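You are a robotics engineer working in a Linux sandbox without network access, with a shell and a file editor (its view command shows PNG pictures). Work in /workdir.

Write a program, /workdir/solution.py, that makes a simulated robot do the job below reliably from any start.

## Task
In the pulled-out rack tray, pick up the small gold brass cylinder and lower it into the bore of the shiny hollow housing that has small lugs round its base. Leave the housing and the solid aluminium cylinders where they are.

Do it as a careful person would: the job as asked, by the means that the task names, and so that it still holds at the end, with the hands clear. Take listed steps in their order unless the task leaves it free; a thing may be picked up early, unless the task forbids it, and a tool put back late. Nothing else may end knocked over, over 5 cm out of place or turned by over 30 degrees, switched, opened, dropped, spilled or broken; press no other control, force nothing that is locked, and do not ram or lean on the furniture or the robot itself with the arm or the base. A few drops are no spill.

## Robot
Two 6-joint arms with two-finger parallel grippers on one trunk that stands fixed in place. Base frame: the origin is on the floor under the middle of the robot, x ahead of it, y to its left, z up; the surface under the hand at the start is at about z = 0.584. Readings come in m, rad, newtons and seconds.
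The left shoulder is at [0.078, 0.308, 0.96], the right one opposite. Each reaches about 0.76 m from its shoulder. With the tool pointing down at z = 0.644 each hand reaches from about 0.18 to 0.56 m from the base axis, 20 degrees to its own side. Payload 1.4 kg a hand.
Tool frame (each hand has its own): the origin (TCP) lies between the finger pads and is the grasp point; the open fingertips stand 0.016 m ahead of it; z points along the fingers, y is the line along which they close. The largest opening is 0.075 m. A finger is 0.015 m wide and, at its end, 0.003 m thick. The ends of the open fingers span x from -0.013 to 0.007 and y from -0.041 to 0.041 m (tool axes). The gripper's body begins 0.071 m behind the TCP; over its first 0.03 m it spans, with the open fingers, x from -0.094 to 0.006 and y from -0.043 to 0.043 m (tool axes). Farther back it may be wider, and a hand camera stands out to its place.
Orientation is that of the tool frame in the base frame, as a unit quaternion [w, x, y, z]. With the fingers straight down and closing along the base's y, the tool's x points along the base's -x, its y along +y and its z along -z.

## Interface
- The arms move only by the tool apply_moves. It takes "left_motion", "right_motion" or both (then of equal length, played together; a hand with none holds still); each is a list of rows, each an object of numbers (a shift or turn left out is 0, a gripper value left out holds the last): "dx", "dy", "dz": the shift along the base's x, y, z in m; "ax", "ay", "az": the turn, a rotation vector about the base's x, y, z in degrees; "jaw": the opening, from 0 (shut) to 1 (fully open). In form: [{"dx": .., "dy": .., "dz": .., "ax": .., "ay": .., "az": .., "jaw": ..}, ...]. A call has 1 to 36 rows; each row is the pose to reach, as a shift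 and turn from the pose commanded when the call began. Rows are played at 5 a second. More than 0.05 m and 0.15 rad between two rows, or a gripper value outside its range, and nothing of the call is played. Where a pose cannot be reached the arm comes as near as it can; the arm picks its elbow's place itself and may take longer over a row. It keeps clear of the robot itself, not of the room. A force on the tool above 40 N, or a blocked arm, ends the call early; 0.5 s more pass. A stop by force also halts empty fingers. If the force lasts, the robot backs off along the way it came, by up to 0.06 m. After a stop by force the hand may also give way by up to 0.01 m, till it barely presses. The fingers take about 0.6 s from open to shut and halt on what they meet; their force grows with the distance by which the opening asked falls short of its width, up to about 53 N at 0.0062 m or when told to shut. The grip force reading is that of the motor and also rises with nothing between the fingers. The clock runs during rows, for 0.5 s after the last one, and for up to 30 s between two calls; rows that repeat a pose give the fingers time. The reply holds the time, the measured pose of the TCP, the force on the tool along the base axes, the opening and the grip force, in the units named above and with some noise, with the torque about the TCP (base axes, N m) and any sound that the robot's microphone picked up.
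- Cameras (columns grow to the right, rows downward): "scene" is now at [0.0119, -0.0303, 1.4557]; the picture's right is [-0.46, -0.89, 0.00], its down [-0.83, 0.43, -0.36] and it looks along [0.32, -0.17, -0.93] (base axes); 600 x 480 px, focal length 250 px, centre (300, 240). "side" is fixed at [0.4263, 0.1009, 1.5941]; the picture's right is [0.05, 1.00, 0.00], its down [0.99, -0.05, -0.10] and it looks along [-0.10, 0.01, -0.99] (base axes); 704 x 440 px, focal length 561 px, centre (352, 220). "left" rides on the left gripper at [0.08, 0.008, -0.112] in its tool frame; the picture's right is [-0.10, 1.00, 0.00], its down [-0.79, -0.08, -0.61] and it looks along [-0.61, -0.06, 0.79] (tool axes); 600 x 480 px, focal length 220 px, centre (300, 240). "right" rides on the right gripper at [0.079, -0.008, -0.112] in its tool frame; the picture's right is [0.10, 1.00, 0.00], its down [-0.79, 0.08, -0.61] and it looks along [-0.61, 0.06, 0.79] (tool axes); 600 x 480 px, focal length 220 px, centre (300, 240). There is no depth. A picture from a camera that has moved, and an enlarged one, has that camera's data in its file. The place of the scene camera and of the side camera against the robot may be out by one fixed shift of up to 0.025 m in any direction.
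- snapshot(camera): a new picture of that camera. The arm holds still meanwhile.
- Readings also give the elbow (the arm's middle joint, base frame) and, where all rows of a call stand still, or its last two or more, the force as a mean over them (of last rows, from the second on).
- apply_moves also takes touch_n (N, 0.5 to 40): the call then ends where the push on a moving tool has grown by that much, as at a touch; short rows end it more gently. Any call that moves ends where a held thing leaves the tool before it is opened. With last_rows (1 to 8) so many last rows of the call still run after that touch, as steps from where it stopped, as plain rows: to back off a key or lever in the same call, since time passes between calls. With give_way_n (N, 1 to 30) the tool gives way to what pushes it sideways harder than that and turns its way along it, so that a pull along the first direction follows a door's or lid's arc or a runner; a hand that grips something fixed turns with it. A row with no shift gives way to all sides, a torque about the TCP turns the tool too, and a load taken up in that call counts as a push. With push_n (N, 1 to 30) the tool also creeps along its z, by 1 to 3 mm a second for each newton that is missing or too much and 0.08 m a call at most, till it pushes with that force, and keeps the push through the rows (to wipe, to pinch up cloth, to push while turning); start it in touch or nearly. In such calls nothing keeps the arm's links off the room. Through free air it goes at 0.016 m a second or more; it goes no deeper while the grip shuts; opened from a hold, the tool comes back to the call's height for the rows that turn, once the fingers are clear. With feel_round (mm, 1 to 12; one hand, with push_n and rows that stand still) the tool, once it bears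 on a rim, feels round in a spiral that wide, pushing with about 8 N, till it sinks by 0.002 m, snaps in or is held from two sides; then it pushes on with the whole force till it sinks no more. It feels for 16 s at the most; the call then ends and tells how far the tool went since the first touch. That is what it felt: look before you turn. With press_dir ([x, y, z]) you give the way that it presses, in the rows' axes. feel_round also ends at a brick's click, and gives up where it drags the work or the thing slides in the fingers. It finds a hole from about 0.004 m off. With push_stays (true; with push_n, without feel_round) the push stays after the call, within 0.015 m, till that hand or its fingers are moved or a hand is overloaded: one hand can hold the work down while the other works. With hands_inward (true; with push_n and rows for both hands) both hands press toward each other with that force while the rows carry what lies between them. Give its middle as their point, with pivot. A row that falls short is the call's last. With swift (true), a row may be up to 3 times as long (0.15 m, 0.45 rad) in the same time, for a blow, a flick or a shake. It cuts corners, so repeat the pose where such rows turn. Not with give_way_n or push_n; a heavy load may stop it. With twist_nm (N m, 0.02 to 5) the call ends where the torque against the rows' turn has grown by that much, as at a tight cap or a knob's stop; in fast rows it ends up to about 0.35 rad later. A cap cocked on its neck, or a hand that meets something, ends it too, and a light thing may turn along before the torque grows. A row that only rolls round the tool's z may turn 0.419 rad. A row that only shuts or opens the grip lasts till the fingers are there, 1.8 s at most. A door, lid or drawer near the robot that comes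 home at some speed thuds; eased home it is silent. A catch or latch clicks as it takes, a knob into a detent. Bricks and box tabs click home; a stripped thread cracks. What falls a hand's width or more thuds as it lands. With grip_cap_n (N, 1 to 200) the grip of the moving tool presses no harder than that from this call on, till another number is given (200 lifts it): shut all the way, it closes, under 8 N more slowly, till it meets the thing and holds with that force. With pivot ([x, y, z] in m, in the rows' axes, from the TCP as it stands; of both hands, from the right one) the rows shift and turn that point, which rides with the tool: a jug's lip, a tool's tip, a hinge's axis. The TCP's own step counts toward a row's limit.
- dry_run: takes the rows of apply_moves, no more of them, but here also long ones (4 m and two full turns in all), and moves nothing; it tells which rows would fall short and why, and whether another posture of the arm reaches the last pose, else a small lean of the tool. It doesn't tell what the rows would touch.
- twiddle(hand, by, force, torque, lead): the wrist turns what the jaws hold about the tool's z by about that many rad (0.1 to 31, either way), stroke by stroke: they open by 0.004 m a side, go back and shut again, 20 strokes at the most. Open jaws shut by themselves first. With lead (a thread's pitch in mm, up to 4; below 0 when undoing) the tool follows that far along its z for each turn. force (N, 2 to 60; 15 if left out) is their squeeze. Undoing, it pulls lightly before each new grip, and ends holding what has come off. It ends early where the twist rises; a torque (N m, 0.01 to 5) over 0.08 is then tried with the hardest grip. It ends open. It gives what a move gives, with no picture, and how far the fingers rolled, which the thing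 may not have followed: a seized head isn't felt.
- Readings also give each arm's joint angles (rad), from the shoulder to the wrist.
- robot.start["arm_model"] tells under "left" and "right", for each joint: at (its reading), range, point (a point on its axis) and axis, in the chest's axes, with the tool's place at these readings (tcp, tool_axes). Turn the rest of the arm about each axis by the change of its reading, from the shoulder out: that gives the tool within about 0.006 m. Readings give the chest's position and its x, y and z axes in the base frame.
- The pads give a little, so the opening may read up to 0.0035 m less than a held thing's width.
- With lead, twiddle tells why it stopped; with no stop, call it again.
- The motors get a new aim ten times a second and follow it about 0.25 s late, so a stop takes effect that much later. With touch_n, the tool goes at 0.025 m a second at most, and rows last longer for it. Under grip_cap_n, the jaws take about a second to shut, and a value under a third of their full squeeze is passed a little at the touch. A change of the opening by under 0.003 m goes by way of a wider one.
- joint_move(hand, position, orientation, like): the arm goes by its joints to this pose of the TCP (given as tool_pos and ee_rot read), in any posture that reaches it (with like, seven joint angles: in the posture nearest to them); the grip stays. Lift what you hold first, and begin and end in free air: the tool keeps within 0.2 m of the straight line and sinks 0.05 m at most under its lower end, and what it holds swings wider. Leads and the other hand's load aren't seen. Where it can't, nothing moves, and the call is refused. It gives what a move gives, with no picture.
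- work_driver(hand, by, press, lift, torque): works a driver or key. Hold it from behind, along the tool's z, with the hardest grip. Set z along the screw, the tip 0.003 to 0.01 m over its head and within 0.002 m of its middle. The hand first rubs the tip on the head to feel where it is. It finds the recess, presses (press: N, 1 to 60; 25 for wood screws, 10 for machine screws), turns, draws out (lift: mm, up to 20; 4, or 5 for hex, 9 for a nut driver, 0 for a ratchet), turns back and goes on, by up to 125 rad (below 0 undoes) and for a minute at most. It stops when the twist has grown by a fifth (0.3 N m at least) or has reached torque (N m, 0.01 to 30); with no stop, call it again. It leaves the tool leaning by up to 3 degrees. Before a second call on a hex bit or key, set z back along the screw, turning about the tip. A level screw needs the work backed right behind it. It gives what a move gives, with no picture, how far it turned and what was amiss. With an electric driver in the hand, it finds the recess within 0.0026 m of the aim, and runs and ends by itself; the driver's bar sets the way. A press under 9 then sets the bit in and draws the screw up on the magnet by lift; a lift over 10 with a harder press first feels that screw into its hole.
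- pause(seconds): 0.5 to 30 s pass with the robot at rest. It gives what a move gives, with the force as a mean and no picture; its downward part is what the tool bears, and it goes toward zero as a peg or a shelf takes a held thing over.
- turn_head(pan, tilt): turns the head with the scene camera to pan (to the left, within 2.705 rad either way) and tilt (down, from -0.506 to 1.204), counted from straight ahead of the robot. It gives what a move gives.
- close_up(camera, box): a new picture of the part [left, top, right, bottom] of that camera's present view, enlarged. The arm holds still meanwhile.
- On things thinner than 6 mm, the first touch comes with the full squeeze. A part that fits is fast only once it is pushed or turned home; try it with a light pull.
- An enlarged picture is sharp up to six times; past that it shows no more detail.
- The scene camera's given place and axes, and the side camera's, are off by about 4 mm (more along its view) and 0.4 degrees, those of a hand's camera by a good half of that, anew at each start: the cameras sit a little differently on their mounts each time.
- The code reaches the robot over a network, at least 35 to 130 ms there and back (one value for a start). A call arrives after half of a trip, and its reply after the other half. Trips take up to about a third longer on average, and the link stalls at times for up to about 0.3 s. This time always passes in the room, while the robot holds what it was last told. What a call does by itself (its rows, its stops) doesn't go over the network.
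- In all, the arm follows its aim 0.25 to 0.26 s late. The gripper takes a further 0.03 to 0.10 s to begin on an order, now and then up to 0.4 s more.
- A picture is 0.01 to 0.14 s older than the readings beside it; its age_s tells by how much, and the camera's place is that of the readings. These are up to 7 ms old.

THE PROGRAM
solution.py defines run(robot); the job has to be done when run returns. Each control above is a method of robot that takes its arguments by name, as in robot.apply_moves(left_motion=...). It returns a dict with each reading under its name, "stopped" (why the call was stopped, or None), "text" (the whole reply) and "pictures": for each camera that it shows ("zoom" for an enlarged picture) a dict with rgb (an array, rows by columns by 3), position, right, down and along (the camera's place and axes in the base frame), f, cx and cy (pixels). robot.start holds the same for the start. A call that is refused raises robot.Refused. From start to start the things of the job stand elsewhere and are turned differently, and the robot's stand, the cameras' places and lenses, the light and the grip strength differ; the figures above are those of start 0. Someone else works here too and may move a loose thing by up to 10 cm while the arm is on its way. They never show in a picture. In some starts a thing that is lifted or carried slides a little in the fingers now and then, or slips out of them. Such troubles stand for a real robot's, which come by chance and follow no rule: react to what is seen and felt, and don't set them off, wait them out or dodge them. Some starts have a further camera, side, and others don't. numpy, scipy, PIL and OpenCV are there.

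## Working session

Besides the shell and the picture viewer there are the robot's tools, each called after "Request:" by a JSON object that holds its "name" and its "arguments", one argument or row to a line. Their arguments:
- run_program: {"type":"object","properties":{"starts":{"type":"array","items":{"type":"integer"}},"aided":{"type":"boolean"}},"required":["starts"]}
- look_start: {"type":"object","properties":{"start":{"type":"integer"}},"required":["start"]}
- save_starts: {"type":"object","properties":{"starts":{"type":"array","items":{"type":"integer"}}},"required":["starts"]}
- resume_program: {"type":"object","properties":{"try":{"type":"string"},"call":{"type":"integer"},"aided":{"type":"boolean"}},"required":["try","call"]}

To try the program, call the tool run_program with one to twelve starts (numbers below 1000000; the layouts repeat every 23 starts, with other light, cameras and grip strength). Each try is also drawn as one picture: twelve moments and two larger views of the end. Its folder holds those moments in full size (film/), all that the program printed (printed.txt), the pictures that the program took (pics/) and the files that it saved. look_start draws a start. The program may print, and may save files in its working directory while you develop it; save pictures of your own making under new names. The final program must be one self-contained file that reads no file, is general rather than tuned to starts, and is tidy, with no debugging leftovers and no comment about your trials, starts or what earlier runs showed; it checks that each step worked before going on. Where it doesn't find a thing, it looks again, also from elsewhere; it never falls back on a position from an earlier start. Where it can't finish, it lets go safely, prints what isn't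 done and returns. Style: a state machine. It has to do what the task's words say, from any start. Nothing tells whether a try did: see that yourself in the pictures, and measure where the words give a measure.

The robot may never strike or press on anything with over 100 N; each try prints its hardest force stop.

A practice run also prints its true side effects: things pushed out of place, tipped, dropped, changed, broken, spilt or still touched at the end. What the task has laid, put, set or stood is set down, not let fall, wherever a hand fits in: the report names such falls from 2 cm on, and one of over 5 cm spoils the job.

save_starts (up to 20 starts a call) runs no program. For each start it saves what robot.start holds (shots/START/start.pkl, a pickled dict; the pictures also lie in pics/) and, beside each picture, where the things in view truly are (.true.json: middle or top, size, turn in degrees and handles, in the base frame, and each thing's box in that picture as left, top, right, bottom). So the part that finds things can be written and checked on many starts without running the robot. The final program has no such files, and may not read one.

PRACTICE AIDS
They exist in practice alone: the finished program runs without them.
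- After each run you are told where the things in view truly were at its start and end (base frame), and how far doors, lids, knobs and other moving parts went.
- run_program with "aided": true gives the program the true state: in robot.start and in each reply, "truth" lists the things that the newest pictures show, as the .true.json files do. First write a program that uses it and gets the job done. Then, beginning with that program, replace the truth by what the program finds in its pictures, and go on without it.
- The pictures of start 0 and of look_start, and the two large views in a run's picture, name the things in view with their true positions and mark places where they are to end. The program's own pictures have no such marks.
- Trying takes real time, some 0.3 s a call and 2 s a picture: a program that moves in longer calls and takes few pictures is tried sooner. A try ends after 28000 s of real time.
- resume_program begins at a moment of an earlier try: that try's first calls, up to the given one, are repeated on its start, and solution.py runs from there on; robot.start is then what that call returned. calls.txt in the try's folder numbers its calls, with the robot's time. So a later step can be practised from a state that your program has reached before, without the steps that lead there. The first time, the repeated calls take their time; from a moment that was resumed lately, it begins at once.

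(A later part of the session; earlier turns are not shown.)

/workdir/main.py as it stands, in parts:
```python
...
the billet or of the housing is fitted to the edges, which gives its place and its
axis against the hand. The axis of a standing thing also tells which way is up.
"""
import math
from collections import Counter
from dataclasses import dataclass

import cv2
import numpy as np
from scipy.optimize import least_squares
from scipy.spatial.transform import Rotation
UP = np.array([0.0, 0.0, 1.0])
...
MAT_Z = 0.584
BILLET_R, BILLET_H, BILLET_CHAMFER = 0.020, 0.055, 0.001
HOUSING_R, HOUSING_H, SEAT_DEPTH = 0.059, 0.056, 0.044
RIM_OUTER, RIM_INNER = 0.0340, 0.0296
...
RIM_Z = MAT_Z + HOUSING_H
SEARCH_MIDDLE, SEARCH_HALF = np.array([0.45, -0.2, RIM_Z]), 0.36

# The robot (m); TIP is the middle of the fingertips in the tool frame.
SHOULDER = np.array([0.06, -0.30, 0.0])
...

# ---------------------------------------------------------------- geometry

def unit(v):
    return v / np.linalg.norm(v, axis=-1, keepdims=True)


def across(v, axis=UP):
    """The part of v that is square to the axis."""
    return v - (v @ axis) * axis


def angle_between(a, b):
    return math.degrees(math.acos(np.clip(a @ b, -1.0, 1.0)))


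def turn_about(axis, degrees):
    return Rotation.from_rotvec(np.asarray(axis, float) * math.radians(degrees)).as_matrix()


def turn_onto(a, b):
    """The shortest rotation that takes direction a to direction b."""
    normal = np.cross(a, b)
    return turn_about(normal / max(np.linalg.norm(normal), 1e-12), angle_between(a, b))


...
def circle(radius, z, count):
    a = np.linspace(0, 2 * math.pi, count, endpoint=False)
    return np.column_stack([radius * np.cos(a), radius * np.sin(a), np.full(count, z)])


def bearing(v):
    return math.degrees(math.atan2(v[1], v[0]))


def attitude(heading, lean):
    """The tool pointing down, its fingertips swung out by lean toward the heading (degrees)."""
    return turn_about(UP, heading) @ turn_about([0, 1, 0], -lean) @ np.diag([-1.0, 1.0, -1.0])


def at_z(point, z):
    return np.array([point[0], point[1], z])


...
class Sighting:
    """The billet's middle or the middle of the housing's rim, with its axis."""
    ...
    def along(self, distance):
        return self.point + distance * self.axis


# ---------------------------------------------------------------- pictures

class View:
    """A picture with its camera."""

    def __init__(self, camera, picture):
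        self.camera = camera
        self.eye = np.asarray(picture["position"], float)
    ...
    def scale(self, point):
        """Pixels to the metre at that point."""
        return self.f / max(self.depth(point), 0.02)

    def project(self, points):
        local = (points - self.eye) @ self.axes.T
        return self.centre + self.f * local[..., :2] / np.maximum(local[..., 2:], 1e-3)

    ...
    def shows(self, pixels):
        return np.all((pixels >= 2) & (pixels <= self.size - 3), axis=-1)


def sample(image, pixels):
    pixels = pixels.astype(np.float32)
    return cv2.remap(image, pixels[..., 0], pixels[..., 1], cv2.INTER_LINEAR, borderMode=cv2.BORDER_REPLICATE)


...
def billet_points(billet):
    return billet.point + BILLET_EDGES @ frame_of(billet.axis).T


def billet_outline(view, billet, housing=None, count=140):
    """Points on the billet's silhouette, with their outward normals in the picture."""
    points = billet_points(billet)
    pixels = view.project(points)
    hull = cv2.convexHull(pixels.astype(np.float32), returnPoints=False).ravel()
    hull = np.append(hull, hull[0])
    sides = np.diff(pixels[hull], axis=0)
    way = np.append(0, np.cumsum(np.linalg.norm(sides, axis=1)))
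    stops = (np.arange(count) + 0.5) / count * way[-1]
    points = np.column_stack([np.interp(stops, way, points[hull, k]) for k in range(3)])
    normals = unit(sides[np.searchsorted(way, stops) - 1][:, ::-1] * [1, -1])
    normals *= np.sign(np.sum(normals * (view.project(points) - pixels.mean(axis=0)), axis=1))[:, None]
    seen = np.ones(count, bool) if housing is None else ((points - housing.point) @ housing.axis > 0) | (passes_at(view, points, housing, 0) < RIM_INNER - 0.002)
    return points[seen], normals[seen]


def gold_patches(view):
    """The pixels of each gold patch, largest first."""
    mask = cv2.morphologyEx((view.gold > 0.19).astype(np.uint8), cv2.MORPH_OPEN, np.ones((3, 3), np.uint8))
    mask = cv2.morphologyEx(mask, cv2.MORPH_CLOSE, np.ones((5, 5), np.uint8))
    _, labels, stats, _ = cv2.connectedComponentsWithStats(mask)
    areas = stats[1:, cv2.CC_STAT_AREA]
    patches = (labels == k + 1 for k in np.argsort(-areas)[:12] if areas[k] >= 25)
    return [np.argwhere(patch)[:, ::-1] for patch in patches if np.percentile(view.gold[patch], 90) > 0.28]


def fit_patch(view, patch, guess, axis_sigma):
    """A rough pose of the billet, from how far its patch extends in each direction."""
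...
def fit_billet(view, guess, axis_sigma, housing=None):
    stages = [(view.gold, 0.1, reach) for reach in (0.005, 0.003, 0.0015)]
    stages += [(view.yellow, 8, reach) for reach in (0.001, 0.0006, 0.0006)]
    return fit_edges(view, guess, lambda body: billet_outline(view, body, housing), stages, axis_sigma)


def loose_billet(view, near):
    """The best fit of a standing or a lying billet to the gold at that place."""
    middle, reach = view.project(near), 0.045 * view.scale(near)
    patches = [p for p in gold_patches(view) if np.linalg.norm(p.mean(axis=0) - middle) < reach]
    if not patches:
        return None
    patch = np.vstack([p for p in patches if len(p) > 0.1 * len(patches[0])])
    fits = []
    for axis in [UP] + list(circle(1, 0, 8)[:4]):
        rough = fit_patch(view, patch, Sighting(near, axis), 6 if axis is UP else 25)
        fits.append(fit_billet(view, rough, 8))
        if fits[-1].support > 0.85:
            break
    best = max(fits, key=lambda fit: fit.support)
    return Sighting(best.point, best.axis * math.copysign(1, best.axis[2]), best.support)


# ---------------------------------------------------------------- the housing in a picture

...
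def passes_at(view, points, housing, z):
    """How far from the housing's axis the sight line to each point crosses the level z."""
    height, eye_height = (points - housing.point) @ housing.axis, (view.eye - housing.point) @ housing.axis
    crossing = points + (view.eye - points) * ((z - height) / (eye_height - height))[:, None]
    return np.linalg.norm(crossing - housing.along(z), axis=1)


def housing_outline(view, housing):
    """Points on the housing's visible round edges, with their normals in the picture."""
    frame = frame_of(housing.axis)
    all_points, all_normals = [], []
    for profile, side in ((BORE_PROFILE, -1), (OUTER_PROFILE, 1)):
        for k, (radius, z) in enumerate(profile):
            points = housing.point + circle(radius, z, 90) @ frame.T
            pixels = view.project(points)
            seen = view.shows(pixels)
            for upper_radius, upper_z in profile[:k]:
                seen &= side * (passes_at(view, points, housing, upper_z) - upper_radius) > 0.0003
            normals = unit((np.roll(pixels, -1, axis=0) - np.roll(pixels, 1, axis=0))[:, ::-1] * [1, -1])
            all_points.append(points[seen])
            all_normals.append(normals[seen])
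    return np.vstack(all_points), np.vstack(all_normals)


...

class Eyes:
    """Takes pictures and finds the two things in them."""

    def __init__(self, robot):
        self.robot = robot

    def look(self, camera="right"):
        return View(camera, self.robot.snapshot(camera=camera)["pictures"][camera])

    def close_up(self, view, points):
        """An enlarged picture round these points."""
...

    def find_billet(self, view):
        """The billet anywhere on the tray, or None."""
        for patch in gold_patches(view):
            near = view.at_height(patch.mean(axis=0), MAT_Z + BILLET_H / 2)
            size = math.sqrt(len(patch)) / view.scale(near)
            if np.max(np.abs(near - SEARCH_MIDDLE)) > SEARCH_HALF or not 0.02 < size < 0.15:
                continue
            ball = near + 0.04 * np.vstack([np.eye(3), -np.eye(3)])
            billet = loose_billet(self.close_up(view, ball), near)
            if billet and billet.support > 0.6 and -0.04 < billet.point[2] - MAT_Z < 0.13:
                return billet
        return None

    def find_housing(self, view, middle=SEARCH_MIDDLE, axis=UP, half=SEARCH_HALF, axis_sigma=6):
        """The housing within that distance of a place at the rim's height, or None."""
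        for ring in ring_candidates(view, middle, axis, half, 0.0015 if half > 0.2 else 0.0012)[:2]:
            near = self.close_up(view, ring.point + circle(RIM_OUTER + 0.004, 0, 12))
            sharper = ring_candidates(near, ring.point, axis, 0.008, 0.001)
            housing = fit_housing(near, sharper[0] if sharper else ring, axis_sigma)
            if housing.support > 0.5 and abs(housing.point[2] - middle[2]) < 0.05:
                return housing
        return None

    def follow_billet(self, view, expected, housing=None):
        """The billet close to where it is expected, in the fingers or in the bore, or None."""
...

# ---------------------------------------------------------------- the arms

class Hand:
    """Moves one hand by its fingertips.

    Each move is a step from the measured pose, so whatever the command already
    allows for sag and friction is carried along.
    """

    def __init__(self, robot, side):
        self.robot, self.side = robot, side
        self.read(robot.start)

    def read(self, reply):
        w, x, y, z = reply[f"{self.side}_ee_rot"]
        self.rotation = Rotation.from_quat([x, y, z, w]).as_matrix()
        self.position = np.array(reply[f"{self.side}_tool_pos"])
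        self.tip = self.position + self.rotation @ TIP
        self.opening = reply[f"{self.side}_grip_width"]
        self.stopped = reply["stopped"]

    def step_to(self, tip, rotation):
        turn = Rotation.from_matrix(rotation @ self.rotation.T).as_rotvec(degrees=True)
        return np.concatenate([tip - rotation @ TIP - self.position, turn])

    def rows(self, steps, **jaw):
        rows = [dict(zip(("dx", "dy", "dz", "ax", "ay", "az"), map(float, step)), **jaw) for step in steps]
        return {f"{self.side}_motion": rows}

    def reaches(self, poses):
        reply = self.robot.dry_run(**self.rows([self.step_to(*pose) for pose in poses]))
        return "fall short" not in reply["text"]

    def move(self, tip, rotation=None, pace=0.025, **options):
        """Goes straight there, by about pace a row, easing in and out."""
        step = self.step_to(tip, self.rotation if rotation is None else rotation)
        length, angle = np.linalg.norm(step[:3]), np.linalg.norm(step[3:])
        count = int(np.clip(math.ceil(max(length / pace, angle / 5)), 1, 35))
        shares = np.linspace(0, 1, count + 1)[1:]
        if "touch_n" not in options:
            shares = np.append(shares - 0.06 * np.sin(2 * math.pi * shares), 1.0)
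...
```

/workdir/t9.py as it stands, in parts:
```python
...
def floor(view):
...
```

View /workdir/v/m.png

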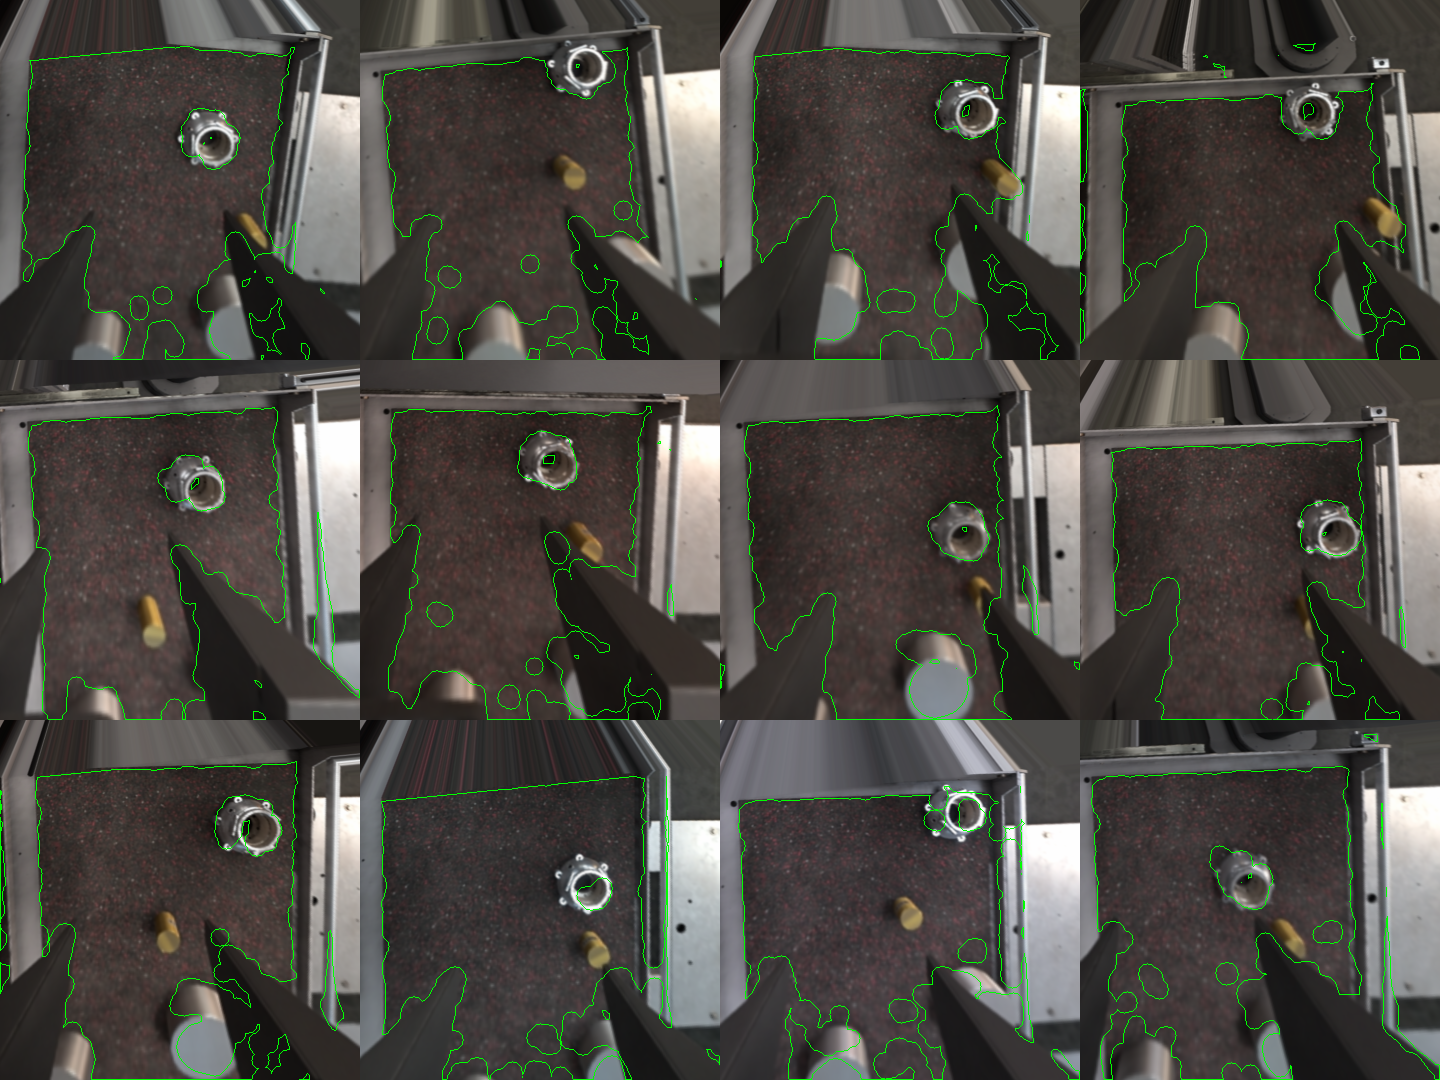

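```bash
cd /workdir && cp main.py main_v1.py && python3 - <<'E'
s=open('main.py').read()
head=s[:s.index('# ---------------------------------------------------------------- the arms')]

def rep(a,b):
    global head
    assert head.count(a)==1,(head.count(a),a)
    head=head.replace(a,b)

rep('''axis against the hand. The axis of a standing thing also tells which way is up.
"""
import math
from collections import Counter
from dataclasses import dataclass
''','''axis against the hand. The axis of a standing thing also tells which way is up.
A billet that has slipped out and fallen over is first stood up again on bare mat.
"""
import math
from collections import Counter
from dataclasses import dataclass
from functools import lru_cache
from itertools import chain, product
''')
a=head.index('# The robot (m); TIP'); b=head.index('# ---------------------------------------------------------------- geometry')
head=head[:a]+'''# The robot (m, degrees); TIP, CAMERA and HAND_CORNERS are in the tool frame.
SHOULDER = np.array([0.06, -0.30, 0.0])
TIP = np.array([-0.002, 0.0, 0.016])
CAMERA = np.array([0.079, -0.008, -0.112])
HAND_CORNERS = [(x, y, z) for x, z in ((-0.094, -0.071), (0.097, -0.099), (0.111, -0.117))
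                for y in (-0.04, -0.02, 0, 0.02, 0.04)]
FULL_OPENING = 0.075
LEAN_RANGE = (-33, 52)
CLEAR_OF_CHEST_X = 0.33
EASY_REACH = np.array([0.38, -0.22, MAT_Z])
LEFT_PARKING = np.array([0.30, 0.32, 0.97])
# Places to look from, as x, y, heading and lean.
LOOKOUTS = [(0.40, -0.17, 10, 0), (0.36, -0.20, 25, -20), (0.47, -0.12, 20, 12),
            (0.42, -0.32, 0, 5), (0.38, -0.05, 30, 0)]

# The way the job is done (m, N, degrees); heights are those of the fingertips.
GRIP_DEPTH = 0.014
SIDE_OPENING, RELEASE_OPENING = 0.064, 0.045
CARRY_Z = RIM_Z + 0.025 + BILLET_H - GRIP_DEPTH
SEATED_Z = RIM_Z - SEAT_DEPTH + BILLET_H - GRIP_DEPTH
HIGH_LOOK_Z, LOW_LOOK_Z = 0.90, 0.80
TOUCH_FORCE = 8
UPRIGHT_TILT, SELF_RIGHTING_TILT = 15, 28
REACH_MARGINS = (0.015, 0.007, 0.0)


'''+head[b:]
rep('''def at_z(point, z):
    return np.array([point[0], point[1], z])
''','''def lean_of(rotation):
    return math.degrees(math.atan2(-rotation[2, 0], -rotation[2, 2]))


def at_z(point, z):
    return np.array([point[0], point[1], z])


def apart(a, b, axis=UP):
    """The distance between two points, square to the axis."""
    return np.linalg.norm(across(a - b, axis))
''')
rep('''        return self.point + distance * self.axis
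''','''        return self.point + distance * self.axis

    @property
    def tilt(self):
        return angle_between(self.axis, UP)

    @property
    def upright(self):
        return self.tilt < UPRIGHT_TILT
''')
rep('''def billet_outline(view, billet, housing=None, count=140):
    """Points on the billet's silhouette, with their outward normals in the picture."""''',
'''def seated_in(housing):
    return Sighting(housing.along(BILLET_H / 2 - SEAT_DEPTH), housing.axis)


def billet_outline(view, billet, housing=None, count=140):
    """Points on the billet's silhouette that the housing leaves in view, with their outward normals."""''')
a=head.index('    seen = np.ones(count, bool) if housing is None'); b=head.index('def gold_patches')
head=head[:a]+'''    seen = np.ones(count, bool) if housing is None else ~hidden_by(view, housing, points)
    return points[seen], normals[seen]


'''+head[b:]
a=head.index('def loose_billet'); b=head.index('# ---------------------------------------------------------------- the housing in a picture')
head=head[:a]+'''def loose_billet(view, near, housing=None):
    """The best fit of a standing, a lying or a seated billet to the gold at that place."""
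    middle, reach = view.project(near), 0.045 * view.scale(near)
    patches = [p for p in gold_patches(view) if np.linalg.norm(p.mean(axis=0) - middle) < reach]
    if not patches:
        return None
    patch = np.vstack([p for p in patches if len(p) > 0.1 * len(patches[0])])
    fits = [fit_billet(view, seated_in(housing), 6, housing)] if housing else []
    for axis in [UP, *circle(1, 0, 8)[:4]]:
        if not any(fit.support > 0.85 for fit in fits):
            rough = fit_patch(view, patch, Sighting(near, axis), 6 if axis is UP else 25)
            fits.append(fit_billet(view, rough, 8, housing))
    best = max(fits, key=lambda fit: fit.support)
    return Sighting(best.point, best.axis * math.copysign(1, best.axis[2]), best.support)


'''+head[b:]
rep('''def housing_outline(view, housing):''','''def hidden_by(view, housing, points):
    """Which of the points the housing hides, be they in its bore or behind it."""
    height = (points - housing.point) @ housing.axis
    inside = np.linalg.norm(points - housing.point - np.outer(height, housing.axis), axis=1) < RIM_OUTER
    at_rim = passes_at(view, points, housing, 0)
    return (height < 0) & np.where(inside, at_rim > RIM_INNER - 0.002, at_rim < RIM_OUTER + 0.004)


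def housing_outline(view, housing):''')
rep('''class Eyes:''','''# ---------------------------------------------------------------- looking

class Floor:
    """Where the tray's mat was seen to lie bare; its red flecks tell it from all else."""

    CELL = 0.002

    def __init__(self):
        ticks = np.arange(-SEARCH_HALF, SEARCH_HALF, self.CELL)
        self.cells = at_z(SEARCH_MIDDLE, MAT_Z) + ticks[:, None, None] * [1, 0, 0] + ticks[None, :, None] * [0, 1, 0]
        self.bare = np.zeros(self.cells.shape[:2], bool)
        self.rooms = np.zeros(self.bare.shape, np.float32)

    def distance_to(self, mask):
        return cv2.distanceTransform((~mask).astype(np.uint8), cv2.DIST_L2, 5) * self.CELL

    def add(self, view):
        red, green, blue = cv2.split(np.log(view.rgb + 20))
        hue = red - np.maximum(green, blue) - np.maximum(green - blue, 0)
        flecks = np.minimum(np.abs(hue - cv2.GaussianBlur(hue, (0, 0), 2.5)), 0.035)
        pixels = view.project(self.cells)
        flecked = sample(cv2.GaussianBlur(flecks, (0, 0), 2.5), pixels) > 0.012
        self.bare |= view.shows(pixels) & (flecked | (sample(view.gold, pixels) > 0.19))
        self.rooms = self.distance_to(self.distance_to(self.bare) > 0.012) - 0.016

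    def room(self, points):
        """How far it is from under each point to the end of the bare mat."""
        return sample(self.rooms, (points - self.cells[0, 0])[None, :, 1::-1] / self.CELL)[0]


class Eyes:''')
rep('''    def find_billet(self, view):
        """The billet anywhere on the tray, or None."""''','''    def find_billet(self, view, housing=None):
        """The billet anywhere on the tray, or None; housing is about where that one stands."""''')
rep('''            billet = loose_billet(self.close_up(view, ball), near)
''','''            close = housing and apart(near, housing.point) < 0.12
            beside = self.find_housing(view, housing.point, UP, 0.06) if close else None
            billet = loose_billet(self.close_up(view, ball), near, beside)
''')
rep("housing.support > 0.5 and","housing.support > (0.55 if half > 0.2 else 0.45) and")
rep("self.find_housing(view, housing.point, UP, 0.06)","self.find_housing(view, housing.point, UP, 0.06)")

tail='''# ---------------------------------------------------------------- the arms

def against_sag(tip, rotation):
    """The pose to command so that the hand is at this one once it bears the billet."""
    out = across(tip - SHOULDER)
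    reach = np.linalg.norm(out)
    raised = turn_about(np.cross(unit(out), UP), 8 * reach) @ rotation
    return tip + 0.045 * out + 0.125 * reach ** 2 * UP, raised


class Hand:
    """One arm. A pose is the place of the fingertips' middle with the tool's rotation."""

    def __init__(self, robot, side):
        self.robot, self.side = robot, side
        self.squeezing = False
        self.read(robot.start)

    def read(self, reply):
        w, x, y, z = reply[f"{self.side}_ee_rot"]
        self.rotation = Rotation.from_quat([x, y, z, w]).as_matrix()
        self.position = np.asarray(reply[f"{self.side}_tool_pos"], float)
        self.tip = self.position + self.rotation @ TIP
        self.opening = reply[f"{self.side}_grip_width"]
        self.stopped = reply["stopped"]

    def holds_billet(self):
        return self.squeezing and any(-0.005 < self.opening - width < 0.003 for width in (2 * BILLET_R, BILLET_H))

    def step_to(self, tip, rotation):
        """The shift and turn to command so that the readings come to this pose."""
        poses = [(self.tip, self.rotation), (tip, rotation)]
        (tip0, rotation0), (tip1, rotation1) = (against_sag(*pose) if self.holds_billet() else pose for pose in poses)
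        turn = Rotation.from_matrix(rotation1 @ rotation0.T).as_rotvec(degrees=True)
        return np.concatenate([tip1 - tip0 - (rotation1 - rotation0) @ TIP, turn])

    def rows(self, steps, **jaw):
        rows = [dict(zip(("dx", "dy", "dz", "ax", "ay", "az"), map(float, step)), **jaw) for step in steps]
        return {f"{self.side}_motion": rows}

    def passes(self, poses):
        """Whether the arm can go straight from one of these poses to the next."""
        reply = self.robot.dry_run(**self.rows([self.step_to(*pose) for pose in poses]))
        return "fall short" not in reply["text"]

    def detour(self, tip, rotation):
        """Poses on a way there on which the hand turns only well clear of the robot's chest."""
        first, last = (np.maximum(point, [CLEAR_OF_CHEST_X, -np.inf, -np.inf]) for point in (self.tip, tip))
        middle, lean = (first + last) / 2, (lean_of(self.rotation) + lean_of(rotation)) / 2
        return [(first, self.rotation), (middle, attitude(bearing(middle - SHOULDER), lean)), (last, rotation)]

    def reaches(self, poses):
        return self.passes(poses) or self.passes(self.detour(*poses[0]) + poses)

    def move(self, tip, rotation=None, pace=0.025, **options):
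        """Goes straight there, by about pace a row, easing in and out."""
        step = self.step_to(tip, self.rotation if rotation is None else rotation)
        length, angle = np.linalg.norm(step[:3]), np.linalg.norm(step[3:])
        count = int(np.clip(math.ceil(max(length / pace, angle / 5)), 1, 35))
        shares = np.linspace(0, 1, count + 1)[1:]
        if "touch_n" not in options:
            shares = np.append(shares - 0.06 * np.sin(2 * math.pi * shares), 1.0)
        self.read(self.robot.apply_moves(**self.rows(np.outer(shares, step)), **options))

    def settle(self, tip, rotation, within=0.003, pace=0.025):
        """Goes there, and corrects what the soft joints leave over."""
        self.move(tip, rotation, pace)
        if not self.stopped and within < np.linalg.norm(tip - self.tip) < 0.03:
            self.move(tip, rotation, pace)

    def travel(self, tip, rotation):
        """Goes there through free air, by the detour if the straight way is barred."""
        for pose in [] if self.passes([(tip, rotation)]) else self.detour(tip, rotation):
            self.move(*pose)
            if self.stopped:
                return
        self.settle(tip, rotation, within=0.008, pace=0.02 if self.holds_billet() else 0.025)

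    def rise(self, z=CARRY_Z):
        if self.tip[2] < z - 0.005:
            self.move(at_z(self.tip, z), pace=0.015)

    def lower_by_feel(self, z):
        self.move(at_z(self.tip, z), pace=0.004, touch_n=TOUCH_FORCE)

    def set_opening(self, opening):
        self.squeezing = opening == 0
        self.read(self.robot.apply_moves(**self.rows(np.zeros((4, 6)), jaw=opening / FULL_OPENING)))


def hand_points(tip, rotation, opening):
    """Points on the outside of the fingers, the gripper's body and the camera."""
    fingers = [(x, side * (opening / 2 + 0.003 + 0.24 * back), TIP[2] - back)
               for back in (0, 0.015, 0.03, 0.045) for x in (0.006, -0.002, -0.01 - back) for side in (-1, 1)]
    return tip + (np.array(fingers + HAND_CORNERS) - TIP) @ rotation.T


@dataclass(frozen=True)
class Grasp:
    """A way to take the billet: across its round side, or by its two ends."""
    heading: float
    lean: float
    by_ends: bool = False

    @property
    def opening(self):
        return FULL_OPENING if self.by_ends else SIDE_OPENING

    def pose(self, billet):
        """The hand's pose on this billet, with the fingers square to what they press."""
        rotation = attitude(self.heading, self.lean)
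        closing = rotation[:, 1]
        square = unit((closing @ billet.axis) * billet.axis if self.by_ends else across(closing, billet.axis))
        if billet.upright:
            tip = billet.along(BILLET_H / 2 - GRIP_DEPTH)
        else:
            ahead = turn_about(UP, self.heading)[:, 0] @ billet.axis
            toward_top = 0 if self.by_ends else math.copysign(0.008, ahead if billet.tilt > 70 else 1)
            tip = billet.along(toward_top) - 0.009 * across(UP, billet.axis)
        return tip, turn_onto(closing, square) @ rotation


# ---------------------------------------------------------------- the job

class Job:
    """A state machine: each state checks its own result and returns the next state."""

    MOST_VISITS = 20

    def __init__(self, robot):
        self.robot = robot
        self.eyes = Eyes(robot)
        self.hand = Hand(robot, "right")
        self.floor = Floor()
        self.billet = self.housing = self.held = None
        self.grasp = self.blocked = None
        self.done, self.trouble = False, ""

    def run(self):
        state, visits = self.make_room, Counter()
        while state:
            visits[state] += 1
            try:
                if visits[state] > self.MOST_VISITS:
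                    state = self.fail(f"the step '{state.__name__}' failed again and again")
                state = state()
            except self.robot.Refused as refusal:
                state = None if self.trouble else self.fail(f"the robot refused a call ({refusal})")
        print("Done: the brass cylinder stands in the housing's bore." if self.done else
              f"Not done: the brass cylinder was not seen seated in the housing's bore, because {self.trouble}.")

    def fail(self, trouble):
        self.trouble = trouble
        return self.give_up

    # -- seeing

    def levelled(self, point, up):
        """A point seen by the hand's camera, rid of the tilt in the hand's readings."""
        return self.hand.tip + turn_onto(up, UP) @ (point - self.hand.tip)

    def views(self, height):
        """Ever new views of the tray, the hand's from about that height."""
        if self.hand.tip[2] > height - 0.05:
            yield self.eyes.look()
        for k, (x, y, heading, lean) in enumerate(LOOKOUTS):
            self.hand.rise()
            self.hand.travel(np.array([x, y, height]), attitude(heading, lean))
            yield self.eyes.look()
            if k:
                yield self.eyes.look("scene")

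    def held_billet(self):
        """Where the billet should be, if it sits in the fingers as last seen."""
        return Sighting(self.hand.position + self.hand.rotation @ self.held.point, self.hand.rotation @ self.held.axis)

    def note_held(self, billet):
        self.held = Sighting((billet.point - self.hand.position) @ self.hand.rotation, billet.axis @ self.hand.rotation)

    def see_held(self, view, housing=None):
        billet = self.eyes.follow_billet(view, self.held_billet(), housing)
        if billet:
            self.note_held(billet)
        return self.held_billet()

    def see_housing_below(self, view):
        """The housing near its last place, or None."""
        rim = self.hand.tip + turn_onto(UP, self.housing.axis) @ (self.housing.point - self.hand.tip)
        housing = self.eyes.find_housing(view, rim, self.housing.axis, 0.14, 3)
        if housing is None and self.hand.holds_billet() and self.hand.tip[2] < rim[2] + 0.03:
            # With the billet deep in its bore it is much hidden, but it cannot have gone.
            return Sighting(rim, self.housing.axis)
        if housing:
            self.housing = Sighting(self.levelled(housing.point, housing.axis), housing.axis)
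        return housing

    # -- planning

    def room(self, points, with_floor):
        """How near these points come to the housing and, if asked, to all else on the mat."""
        height = points[:, 2] - MAT_Z
        housing_radius = np.interp(height, [0.014, 0.041], [HOUSING_R, RIM_OUTER + 0.003])
        beside = np.linalg.norm((points - self.housing.point)[:, :2], axis=1) - housing_radius
        if with_floor:
            beside = np.minimum(beside, self.floor.room(points))
        return float(np.min(np.maximum(beside, height - HOUSING_H)))

    def room_for(self, grasp):
        """The room for the open hand at the billet, and for the camera's sight of a standing one."""
        tip, rotation = grasp.pose(self.billet)
        room = self.room(hand_points(tip, rotation, grasp.opening), with_floor=not self.billet.upright)
        if self.billet.upright:
            sight = np.linspace(self.billet.point, tip + rotation @ (CAMERA - TIP), 15)
            room = min(room, self.room(sight, with_floor=False))
        if self.blocked and abs(math.cos(math.radians(grasp.heading - self.blocked.heading))) > 0.8:
            room -= 1
        return room

    def heading_over_housing(self, lean, margin):
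        """A heading with which the hand can work at the housing with that much reach to spare."""
        rim = self.housing.point
        out = across(rim - SHOULDER)
        for heading in (bearing(out), bearing(out) + 20, 50, 60, 70, 80, -60):
            rotation = attitude(heading, lean + 200 * margin)
            poses = [against_sag(at_z(rim + margin * unit(out), CARRY_Z), attitude(heading, lean))]
            poses += [(at_z(rim - [margin, 0, 0], z), rotation) for z in (CARRY_Z + margin, SEATED_Z - 0.01)]
            if self.hand.reaches(poses[self.hand.holds_billet():]):
                return heading
        return None

    def standing_grasps(self, serves_housing):
        """First those whose lean also serves at the housing; the others need a stop on the way."""
        out = bearing(self.billet.point - SHOULDER)
        for margin, lean in product((*REACH_MARGINS, None), (12, 20, 27, 34, 4, -6, -14, -24, 41)):
            if margin is None or serves_housing(lean, margin):
                yield from (Grasp(out + turn, lean) for turn in (0, 20, -20, 45, -45, 70, -70, 100, -100))

    def fallen_grasps(self):
        """First those with which the hand can stand the billet up; the others only move it."""
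        along = bearing(self.billet.axis)
        for lean in (LEAN_RANGE[0], -24, -14, 0, 12, 24):
            yield from (Grasp(along + turn, lean) for turn in (0, 180))
            if lean >= 0 and self.billet.tilt > 75:
                yield from (Grasp(along + turn, lean, by_ends=True) for turn in (90, -90))

    def pick_poses(self, grasp):
        """Over the billet, at it with reach to spare either way, and lifted."""
        tip, rotation = grasp.pose(self.billet)
        spare = 0.015 * unit(across(tip - SHOULDER))
        over = at_z(tip, max(tip[2] + 0.04, CARRY_Z - 0.01))
        return [(over, rotation), (tip - spare, rotation), (tip + spare, rotation),
                against_sag(at_z(tip, max(tip[2], CARRY_Z)) + spare, rotation)]

    def resting_lean(self):
        """The lean that has the held billet on its end if the hand can go so far, else on its side."""
        axis = self.held.axis * -math.copysign(1, self.held.axis[2])
        on_end = math.degrees(math.atan2(-axis[0], -axis[2]))
        lean = float(np.clip(on_end, *LEAN_RANGE))
        if angle_between(attitude(0, lean) @ axis, UP) < SELF_RIGHTING_TILT:
            return lean
        return 0 if abs(axis[1]) > 0.7 else on_end - math.copysign(90, on_end)

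    def resting_poses(self):
        """Poses that have the held billet on the mat: the roomy ones first, then the easy ones."""
        lean, held = self.resting_lean(), billet_points(self.held) - TIP
        ticks = np.linspace(-0.12, 0.12, 9)
        ranked = []
        for dx, dy, turn in product(ticks[2:], ticks, (0, 30, -30, 60, -60)):
            spot = EASY_REACH + [dx, dy, 0]
            rotation = attitude(bearing(spot - SHOULDER) + turn, lean)
            points = held @ rotation.T
            tip = spot - at_z(points.mean(axis=0), points[:, 2].min())
            room = min(self.room(hand_points(tip, rotation, self.grasp.opening), with_floor=True),
                       self.room(spot[None], with_floor=True) - 0.05, 0.025)
            ranked.append((math.hypot(dx, dy) + 0.001 * abs(turn) - 10 * room, (tip, rotation)))
        return [pose for _, pose in sorted(ranked, key=lambda entry: entry[0])]

    def line_up(self, billet, housing, height):
        """The hand's pose that has the billet on the bore's axis, its foot that high over the rim."""
        turn = turn_onto(billet.axis, housing.axis) if angle_between(billet.axis, housing.axis) > 1.5 else np.eye(3)
        tip = housing.along(height) + turn @ (self.hand.tip - billet.along(-BILLET_H / 2))
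        return self.levelled(tip, housing.axis), turn @ self.hand.rotation

    # -- states

    def make_room(self):
        """Takes the left hand away from the tray and turns the head toward it."""
        left = Hand(self.robot, "left")
        if left.tip[1] < LEFT_PARKING[1] - 0.05:
            left.settle(LEFT_PARKING, attitude(0, 0), within=0.02, pace=0.03)
            if left.tip[1] < LEFT_PARKING[1] - 0.1:
                return self.fail("the left arm could not be moved aside")
        self.robot.turn_head(pan=math.radians(bearing(SEARCH_MIDDLE)), tilt=1.2)
        return self.survey

    def survey(self):
        """Finds both things afresh."""
        self.hand.rise()
        self.hand.set_opening(FULL_OPENING)
        self.floor = Floor()
        billet = housing = None
        for view in self.views(HIGH_LOOK_Z):
            if view.camera == "right":
                self.floor.add(view)
            housing = housing or self.eyes.find_housing(view)
            billet = billet or self.eyes.find_billet(view, housing)
            if billet and housing:
                if apart(billet.point, housing.point) > RIM_OUTER + 0.01:
                    billet.point[2] += MAT_Z - billet_points(billet)[:, 2].min()
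                self.billet = Sighting(billet.point, UP if billet.upright else billet.axis)
                self.housing = Sighting(at_z(housing.point, RIM_Z), UP)
                return self.plan
        return self.fail("the housing was not found" if billet else "it was not found")

    def plan(self):
        """Chooses a grasp that is in reach and has room, and brings the hand over the billet."""
        self.hand.rise()
        serves_housing = lru_cache(None)(lambda lean, margin: self.heading_over_housing(lean, margin) is not None)
        in_reach = lru_cache(None)(lambda grasp: self.hand.reaches(self.pick_poses(grasp)))
        for least_room in (0.008, 0.002, -0.5, -np.inf):
            for grasp in self.standing_grasps(serves_housing) if self.billet.upright else self.fallen_grasps():
                if self.room_for(grasp) > least_room and in_reach(grasp):
                    self.grasp = grasp
                    self.hand.set_opening(grasp.opening)
                    self.hand.travel(*self.pick_poses(grasp)[0])
                    return self.approach
        return self.fail("it is out of the arm's reach")

    def approach(self):
        """Brings the open fingers down round the billet, looking before each step."""
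        planned = self.billet
        for attempt in range(8):
            billet = self.eyes.find_billet(self.eyes.look(), self.housing)
            if billet is None or billet.upright != planned.upright:
                self.blocked = self.grasp
                return self.survey
            up = billet.axis if billet.upright else UP
            self.billet = Sighting(self.levelled(billet.point, up), UP if billet.upright else billet.axis)
            if apart(self.billet.point, planned.point) > 0.03 or abs(self.billet.axis @ planned.axis) < 0.9:
                return self.plan
            tip, rotation = self.grasp.pose(billet)
            over = billet_points(billet)[:, 2].max() - tip[2] + 0.014
            tip = self.levelled(tip, up)
            ahead, aside, height = (self.hand.tip - tip) @ turn_about(UP, self.grasp.heading)
            askew = angle_between(rotation[:, 1], self.hand.rotation[:, 1])
            slack = 0.0006 * attempt
            if abs(ahead) < 0.002 + slack and abs(aside) < 0.006 and -0.004 < height < 0.0005 + slack and askew < 6:
                self.note_held(billet)
                return self.grip
            if height > over + 0.012 or abs(ahead) > 0.01 or abs(aside) > 0.007 or askew > 8:
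                self.hand.rise(tip[2] + over)
                self.hand.settle(tip + over * UP, rotation, pace=0.012)
            else:
                self.hand.settle(tip, rotation, within=0.002, pace=0.006)
        self.blocked = self.grasp
        return self.plan

    def grip(self):
        self.hand.set_opening(0)
        if self.hand.holds_billet():
            self.blocked = None
            return self.lift
        self.hand.set_opening(self.grasp.opening)
        self.blocked = self.grasp
        return self.survey

    def lift(self):
        top, rotation = at_z(self.hand.tip, max(CARRY_Z, self.hand.tip[2] + 0.02)), self.hand.rotation
        self.hand.move(*against_sag(self.hand.tip + 0.01 * UP, rotation), pace=0.008)
        if self.hand.holds_billet():
            self.hand.settle(top, rotation, within=0.006, pace=0.015)
        if not self.hand.holds_billet():
            return self.survey
        self.see_held(self.eyes.look())
        return self.carry if self.billet.upright else self.put_down

    def carry(self):
        """Takes the billet over the housing, or puts it down for a new grasp if this one won't do."""
        self.hand.rise()
        billet = self.held_billet()
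        depth = (billet.along(BILLET_H / 2) - self.hand.tip) @ billet.axis
        if depth < 0.006 or abs(self.resting_lean() - self.grasp.lean) > UPRIGHT_TILT:
            return self.put_down
        for margin in (*REACH_MARGINS, -0.008):
            heading = self.heading_over_housing(self.grasp.lean, margin)
            if heading is not None:
                height = CARRY_Z + max(GRIP_DEPTH - depth, 0)
                self.hand.travel(at_z(self.housing.point, height), attitude(heading, self.grasp.lean))
                return self.align if self.hand.holds_billet() else self.survey
        return self.put_down

    def put_down(self):
        """Sets the billet on bare mat and lets go of it."""
        self.hand.rise()
        for tip, rotation in self.resting_poses():
            if self.hand.reaches([(at_z(tip, CARRY_Z), rotation), (tip - 0.02 * UP, rotation)]):
                self.hand.travel(at_z(tip, CARRY_Z), rotation)
                break
        else:
            tip, rotation = at_z(self.hand.tip, SEATED_Z), self.hand.rotation
        if self.hand.holds_billet():
            self.hand.settle(tip + 0.02 * UP, rotation, within=0.006, pace=0.012)
        before = np.inf
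        while self.hand.holds_billet() and self.hand.tip[2] < before - 0.002:
            before = self.hand.tip[2]
            self.hand.lower_by_feel(min(before, tip[2]) - 0.015)
        self.hand.set_opening(self.grasp.opening)
        return self.withdraw if self.trouble else self.survey

    def align(self):
        """Brings the billet's foot just over the middle of the bore, its axis along the bore's."""
        aimed = self.housing.point
        for attempt in range(7):
            view = self.eyes.look()
            housing = self.see_housing_below(view)
            if housing is None:
                return self.seek_housing
            billet = self.see_held(view)
            if apart(self.housing.point, aimed) > 0.035:
                return self.carry
            foot, slack = billet.along(-BILLET_H / 2), 1 + 0.25 * attempt
            if (apart(foot, housing.point, housing.axis) < 0.002 * slack and (foot - housing.point) @ housing.axis < 0.018
                    and angle_between(billet.axis, housing.axis) < 2.5 * slack):
                return self.insert
            self.hand.settle(*self.line_up(billet, housing, 0.012), within=0.0015, pace=0.008)
            if not self.hand.holds_billet():
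                return self.survey
        return self.carry

    def seek_housing(self):
        for view in chain([self.eyes.look("scene")], self.views(LOW_LOOK_Z)):
            if not self.hand.holds_billet():
                return self.survey
            housing = self.eyes.find_housing(view)
            if housing:
                self.housing = Sighting(at_z(housing.point, RIM_Z), UP)
                return self.carry
        return self.fail("the housing was not found again")

    def insert(self):
        """Lowers the billet by feel, and believes a touch only if the picture shows it seated."""
        self.hand.lower_by_feel(self.hand.tip[2] - 0.026)
        for attempt in range(7):
            if not self.hand.holds_billet():
                return self.survey
            touched, view = self.hand.stopped, self.eyes.look()
            housing = self.see_housing_below(view)
            if housing is None:
                break
            billet = self.see_held(view, housing)
            foot = billet.along(-BILLET_H / 2)
            sideways, depth = apart(foot, housing.point, housing.axis), (housing.point - foot) @ housing.axis
            if touched and depth > SEAT_DEPTH - 0.005:
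                return self.release
            if sideways > 0.009:
                break
            if sideways > 0.002 + 0.001 * attempt:
                self.hand.move(*self.line_up(billet, housing, (0.005 if touched else -0.002) - depth), pace=0.004)
            else:
                self.hand.lower_by_feel(self.hand.tip[2] - (SEAT_DEPTH - depth) - 0.02)
        self.hand.rise()
        return self.align if self.hand.holds_billet() else self.survey

    def release(self):
        self.hand.set_opening(RELEASE_OPENING)
        self.hand.move(self.hand.tip + 0.03 * UP, pace=0.006)
        self.hand.set_opening(FULL_OPENING)
        self.hand.rise()
        return self.verify

    def verify(self):
        """Looks from above whether the billet stands on its seat."""
        for view in chain([self.eyes.look()], self.views(LOW_LOOK_Z)):
            housing = self.see_housing_below(view) if view.camera == "right" else None
            billet = housing and self.eyes.follow_billet(view, seated_in(housing), housing)
            if billet:
                self.done = abs((billet.point - seated_in(housing).point) @ housing.axis) < 0.005
                break
        return self.withdraw if self.done else self.survey

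    def give_up(self):
        return self.put_down if self.hand.holds_billet() else self.withdraw

    def withdraw(self):
        x, y, heading, lean = LOOKOUTS[0]
        self.hand.rise()
        self.hand.travel(np.array([x, y, HIGH_LOOK_Z]), attitude(heading, lean))
        return None


def run(robot):
    Job(robot).run()
'''
open('main.py','w').write(head+tail)
E
cat > dev.py <<'E'


# ---- development log
def _f(v, k=1e3): return np.round(np.asarray(v) * k, 1).tolist()
def _s(s): return None if s is None else f"p{_f(s.point)} ax{_f(s.axis, 57.3)} sup {s.support:.2f}"
def _wrap(cls, name):
    f = getattr(cls, name)
    def g(self, view, *a, **k):
        r = f(self, view, *a, **k); print(f"    {name} {view.camera} {_s(r)}"); return r
    setattr(cls, name, g)
for _n in ("find_billet", "find_housing", "follow_billet"): _wrap(Eyes, _n)
_STATES = []
def _state(name):
    f = getattr(Job, name)
    def g(self):
        _STATES.append(name); print(name, '(call %d)' % self.robot.n, self.grasp if name == 'approach' else ''); return f(self)
    g.__name__ = name
    setattr(Job, name, g)
for _n in "make_room survey plan approach grip lift carry put_down align seek_housing insert release verify give_up withdraw".split(): _state(_n)
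class _Robot:
    def __init__(s, r): s.r = r; s.start = r.start; s.Refused = r.Refused; s.n = 0; s.notes = []
    def __getattr__(s, name):
        def g(**k):
            s.n += 1
            r = getattr(s.r, name)(**k)
            if name == 'apply_moves' and 'right_motion' in k:
                row = k['right_motion'][-1]
                extra = ' | '.join(r['text'].split('head pan')[1].split('\n')[1:])
                if extra.strip() and 'as much as was asked' not in extra: s.notes.append(f"#{s.n} " + extra[:110])
                print(f"  #{s.n} t{r['t']} d{_f([row[x] for x in ('dx','dy','dz')])} a{_f([row[x] for x in ('ax','ay','az')],1)} {'T' if 'touch_n' in k else ''} -> {_f(r['right_tool_pos'])} w{r['right_grip_width']} F{r['right_force']} {extra[:100]}")
            if name == 'snapshot' and 'truth' in r:
                print('    truth', [(t['centre'], t.get('tilt'), t.get('yaw')) for t in r['truth'] if 'brass' in t['name'] or 'housing' in t['name']])
            return r
        return g
_see = Job.see_held
def _see_held(self, view, housing=None):
    b = _see(self, view, housing)
    print('    foot-rim', _f(self.levelled(b.along(-BILLET_H / 2), self.housing.axis) - self.housing.point), 'angle %.1f' % angle_between(b.axis, self.housing.axis), 'held', _f(self.held.point), _f(self.held.axis, 1e2))
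    return b
Job.see_held = _see_held
def run(robot):
    import sys, io, contextlib, traceback
    r = _Robot(robot); log = io.StringIO()
    try:
        with contextlib.redirect_stdout(log): Job(r).run()
    except Exception:
        log.write(traceback.format_exc()); print(traceback.format_exc()[-700:])
    open('log.txt', 'w').write(log.getvalue())
    print(' '.join(_STATES)); print('\n'.join(r.notes)[:700]); print(log.getvalue().strip().split('\n')[-1])
E
git diff --no-index --stat main_v1.py main.py | tail -1; python3 -c "import main" && cat main.py dev.py > solution.py; sed -n '/^class Hand/,/^    def step_to/p' main_v1.py
```

```text
class Hand:
    """Moves one hand by its fingertips.

    Each move is a step from the measured pose, so whatever the command already
    allows for sag and friction is carried along.
    """

    def __init__(self, robot, side):
        self.robot, self.side = robot, side
        self.read(robot.start)

    def read(self, reply):
        w, x, y, z = reply[f"{self.side}_ee_rot"]
        self.rotation = Rotation.from_quat([x, y, z, w]).as_matrix()
        self.position = np.array(reply[f"{self.side}_tool_pos"])
        self.tip = self.position + self.rotation @ TIP
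        self.opening = reply[f"{self.side}_grip_width"]
        self.stopped = reply["stopped"]

    def step_to(self, tip, rotation):bash: git: command not found
```

Request:
{"name": "run_program", "arguments": {
  "starts": [1,10],
  "aided": true
}}

```text
start 1: the program ran to its end; ended at 156 s after 254 calls; force stops 0; side effects: none; picture: runs/015_start1/film.png
truly, at the start (base frame, m): 40 x 55 mm brass billet middle [0.427, -0.151, 0.611], turned -98.0 degrees; machined housing middle [0.232, -0.109, 0.612], turned 75.0 degrees; plywood offcut middle [0.409, -0.618, 0.977], turned -180.0 degrees; 89 x 160 mm aluminium billet middle [0.504, -0.59, 0.841], turned -160.0 degrees
truly, at the end (base frame, m): 40 x 55 mm brass billet middle [0.231, -0.111, 0.624], turned -121.0 degrees; machined housing middle [0.232, -0.109, 0.612], turned 75.0 degrees; 120 x 57 mm aluminium disc middle [0.643, -0.054, 0.612], turned -175.0 degrees; plywood offcut middle [0.409, -0.618, 0.977], turned -180.0 degrees; 89 x 160 mm aluminium billet middle [0.504, -0.59, 0.841], turned -160.0 degrees
truly, parts that move: upper middle rack drawer slides from 0 (shut) to 527 (open) mm: 527 at the start, 527 to 527 on the way, 527 at the end
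make_room survey plan approach grip lift carry align seek_housing carry align seek_housing carry align seek_housing carry align seek_housing carry align seek_housing carry align insert release verify withdraw

Done: the brass cylinder stands in the housing's bore.

start 10: the program ran to its end; ended at 81 s after 86 calls; force stops 0; side effects: none; picture: runs/015_start10/film.png
truly, at the start (base frame, m): 40 x 55 mm brass billet middle [0.478, -0.181, 0.611], turned -58.0 degrees; machined housing middle [0.292, -0.079, 0.612], turned 75.0 degrees; plywood offcut middle [0.459, -0.618, 0.977], turned 180.0 degrees; 89 x 160 mm aluminium billet middle [0.554, -0.59, 0.841], turned -160.0 degrees
truly, at the end (base frame, m): 40 x 55 mm brass billet middle [0.292, -0.079, 0.624], turned -32.0 degrees; machined housing middle [0.292, -0.079, 0.612], turned 75.0 degrees; 120 x 57 mm aluminium disc middle [0.67, -0.054, 0.612], turned -175.0 degrees; plywood offcut middle [0.459, -0.618, 0.977], turned 180.0 degrees
truly, parts that move: upper middle rack drawer slides from 0 (shut) to 527 (open) mm: 527 at the start, 527 to 527 on the way, 527 at the end
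make_room survey plan approach grip lift survey plan approach grip lift carry align insert release verify withdraw
#23 stopped in row 6 (right hand): the held thing left the tool; the commanded pose is now the measured one
Done: the brass cylinder stands in the housing's bore.
```

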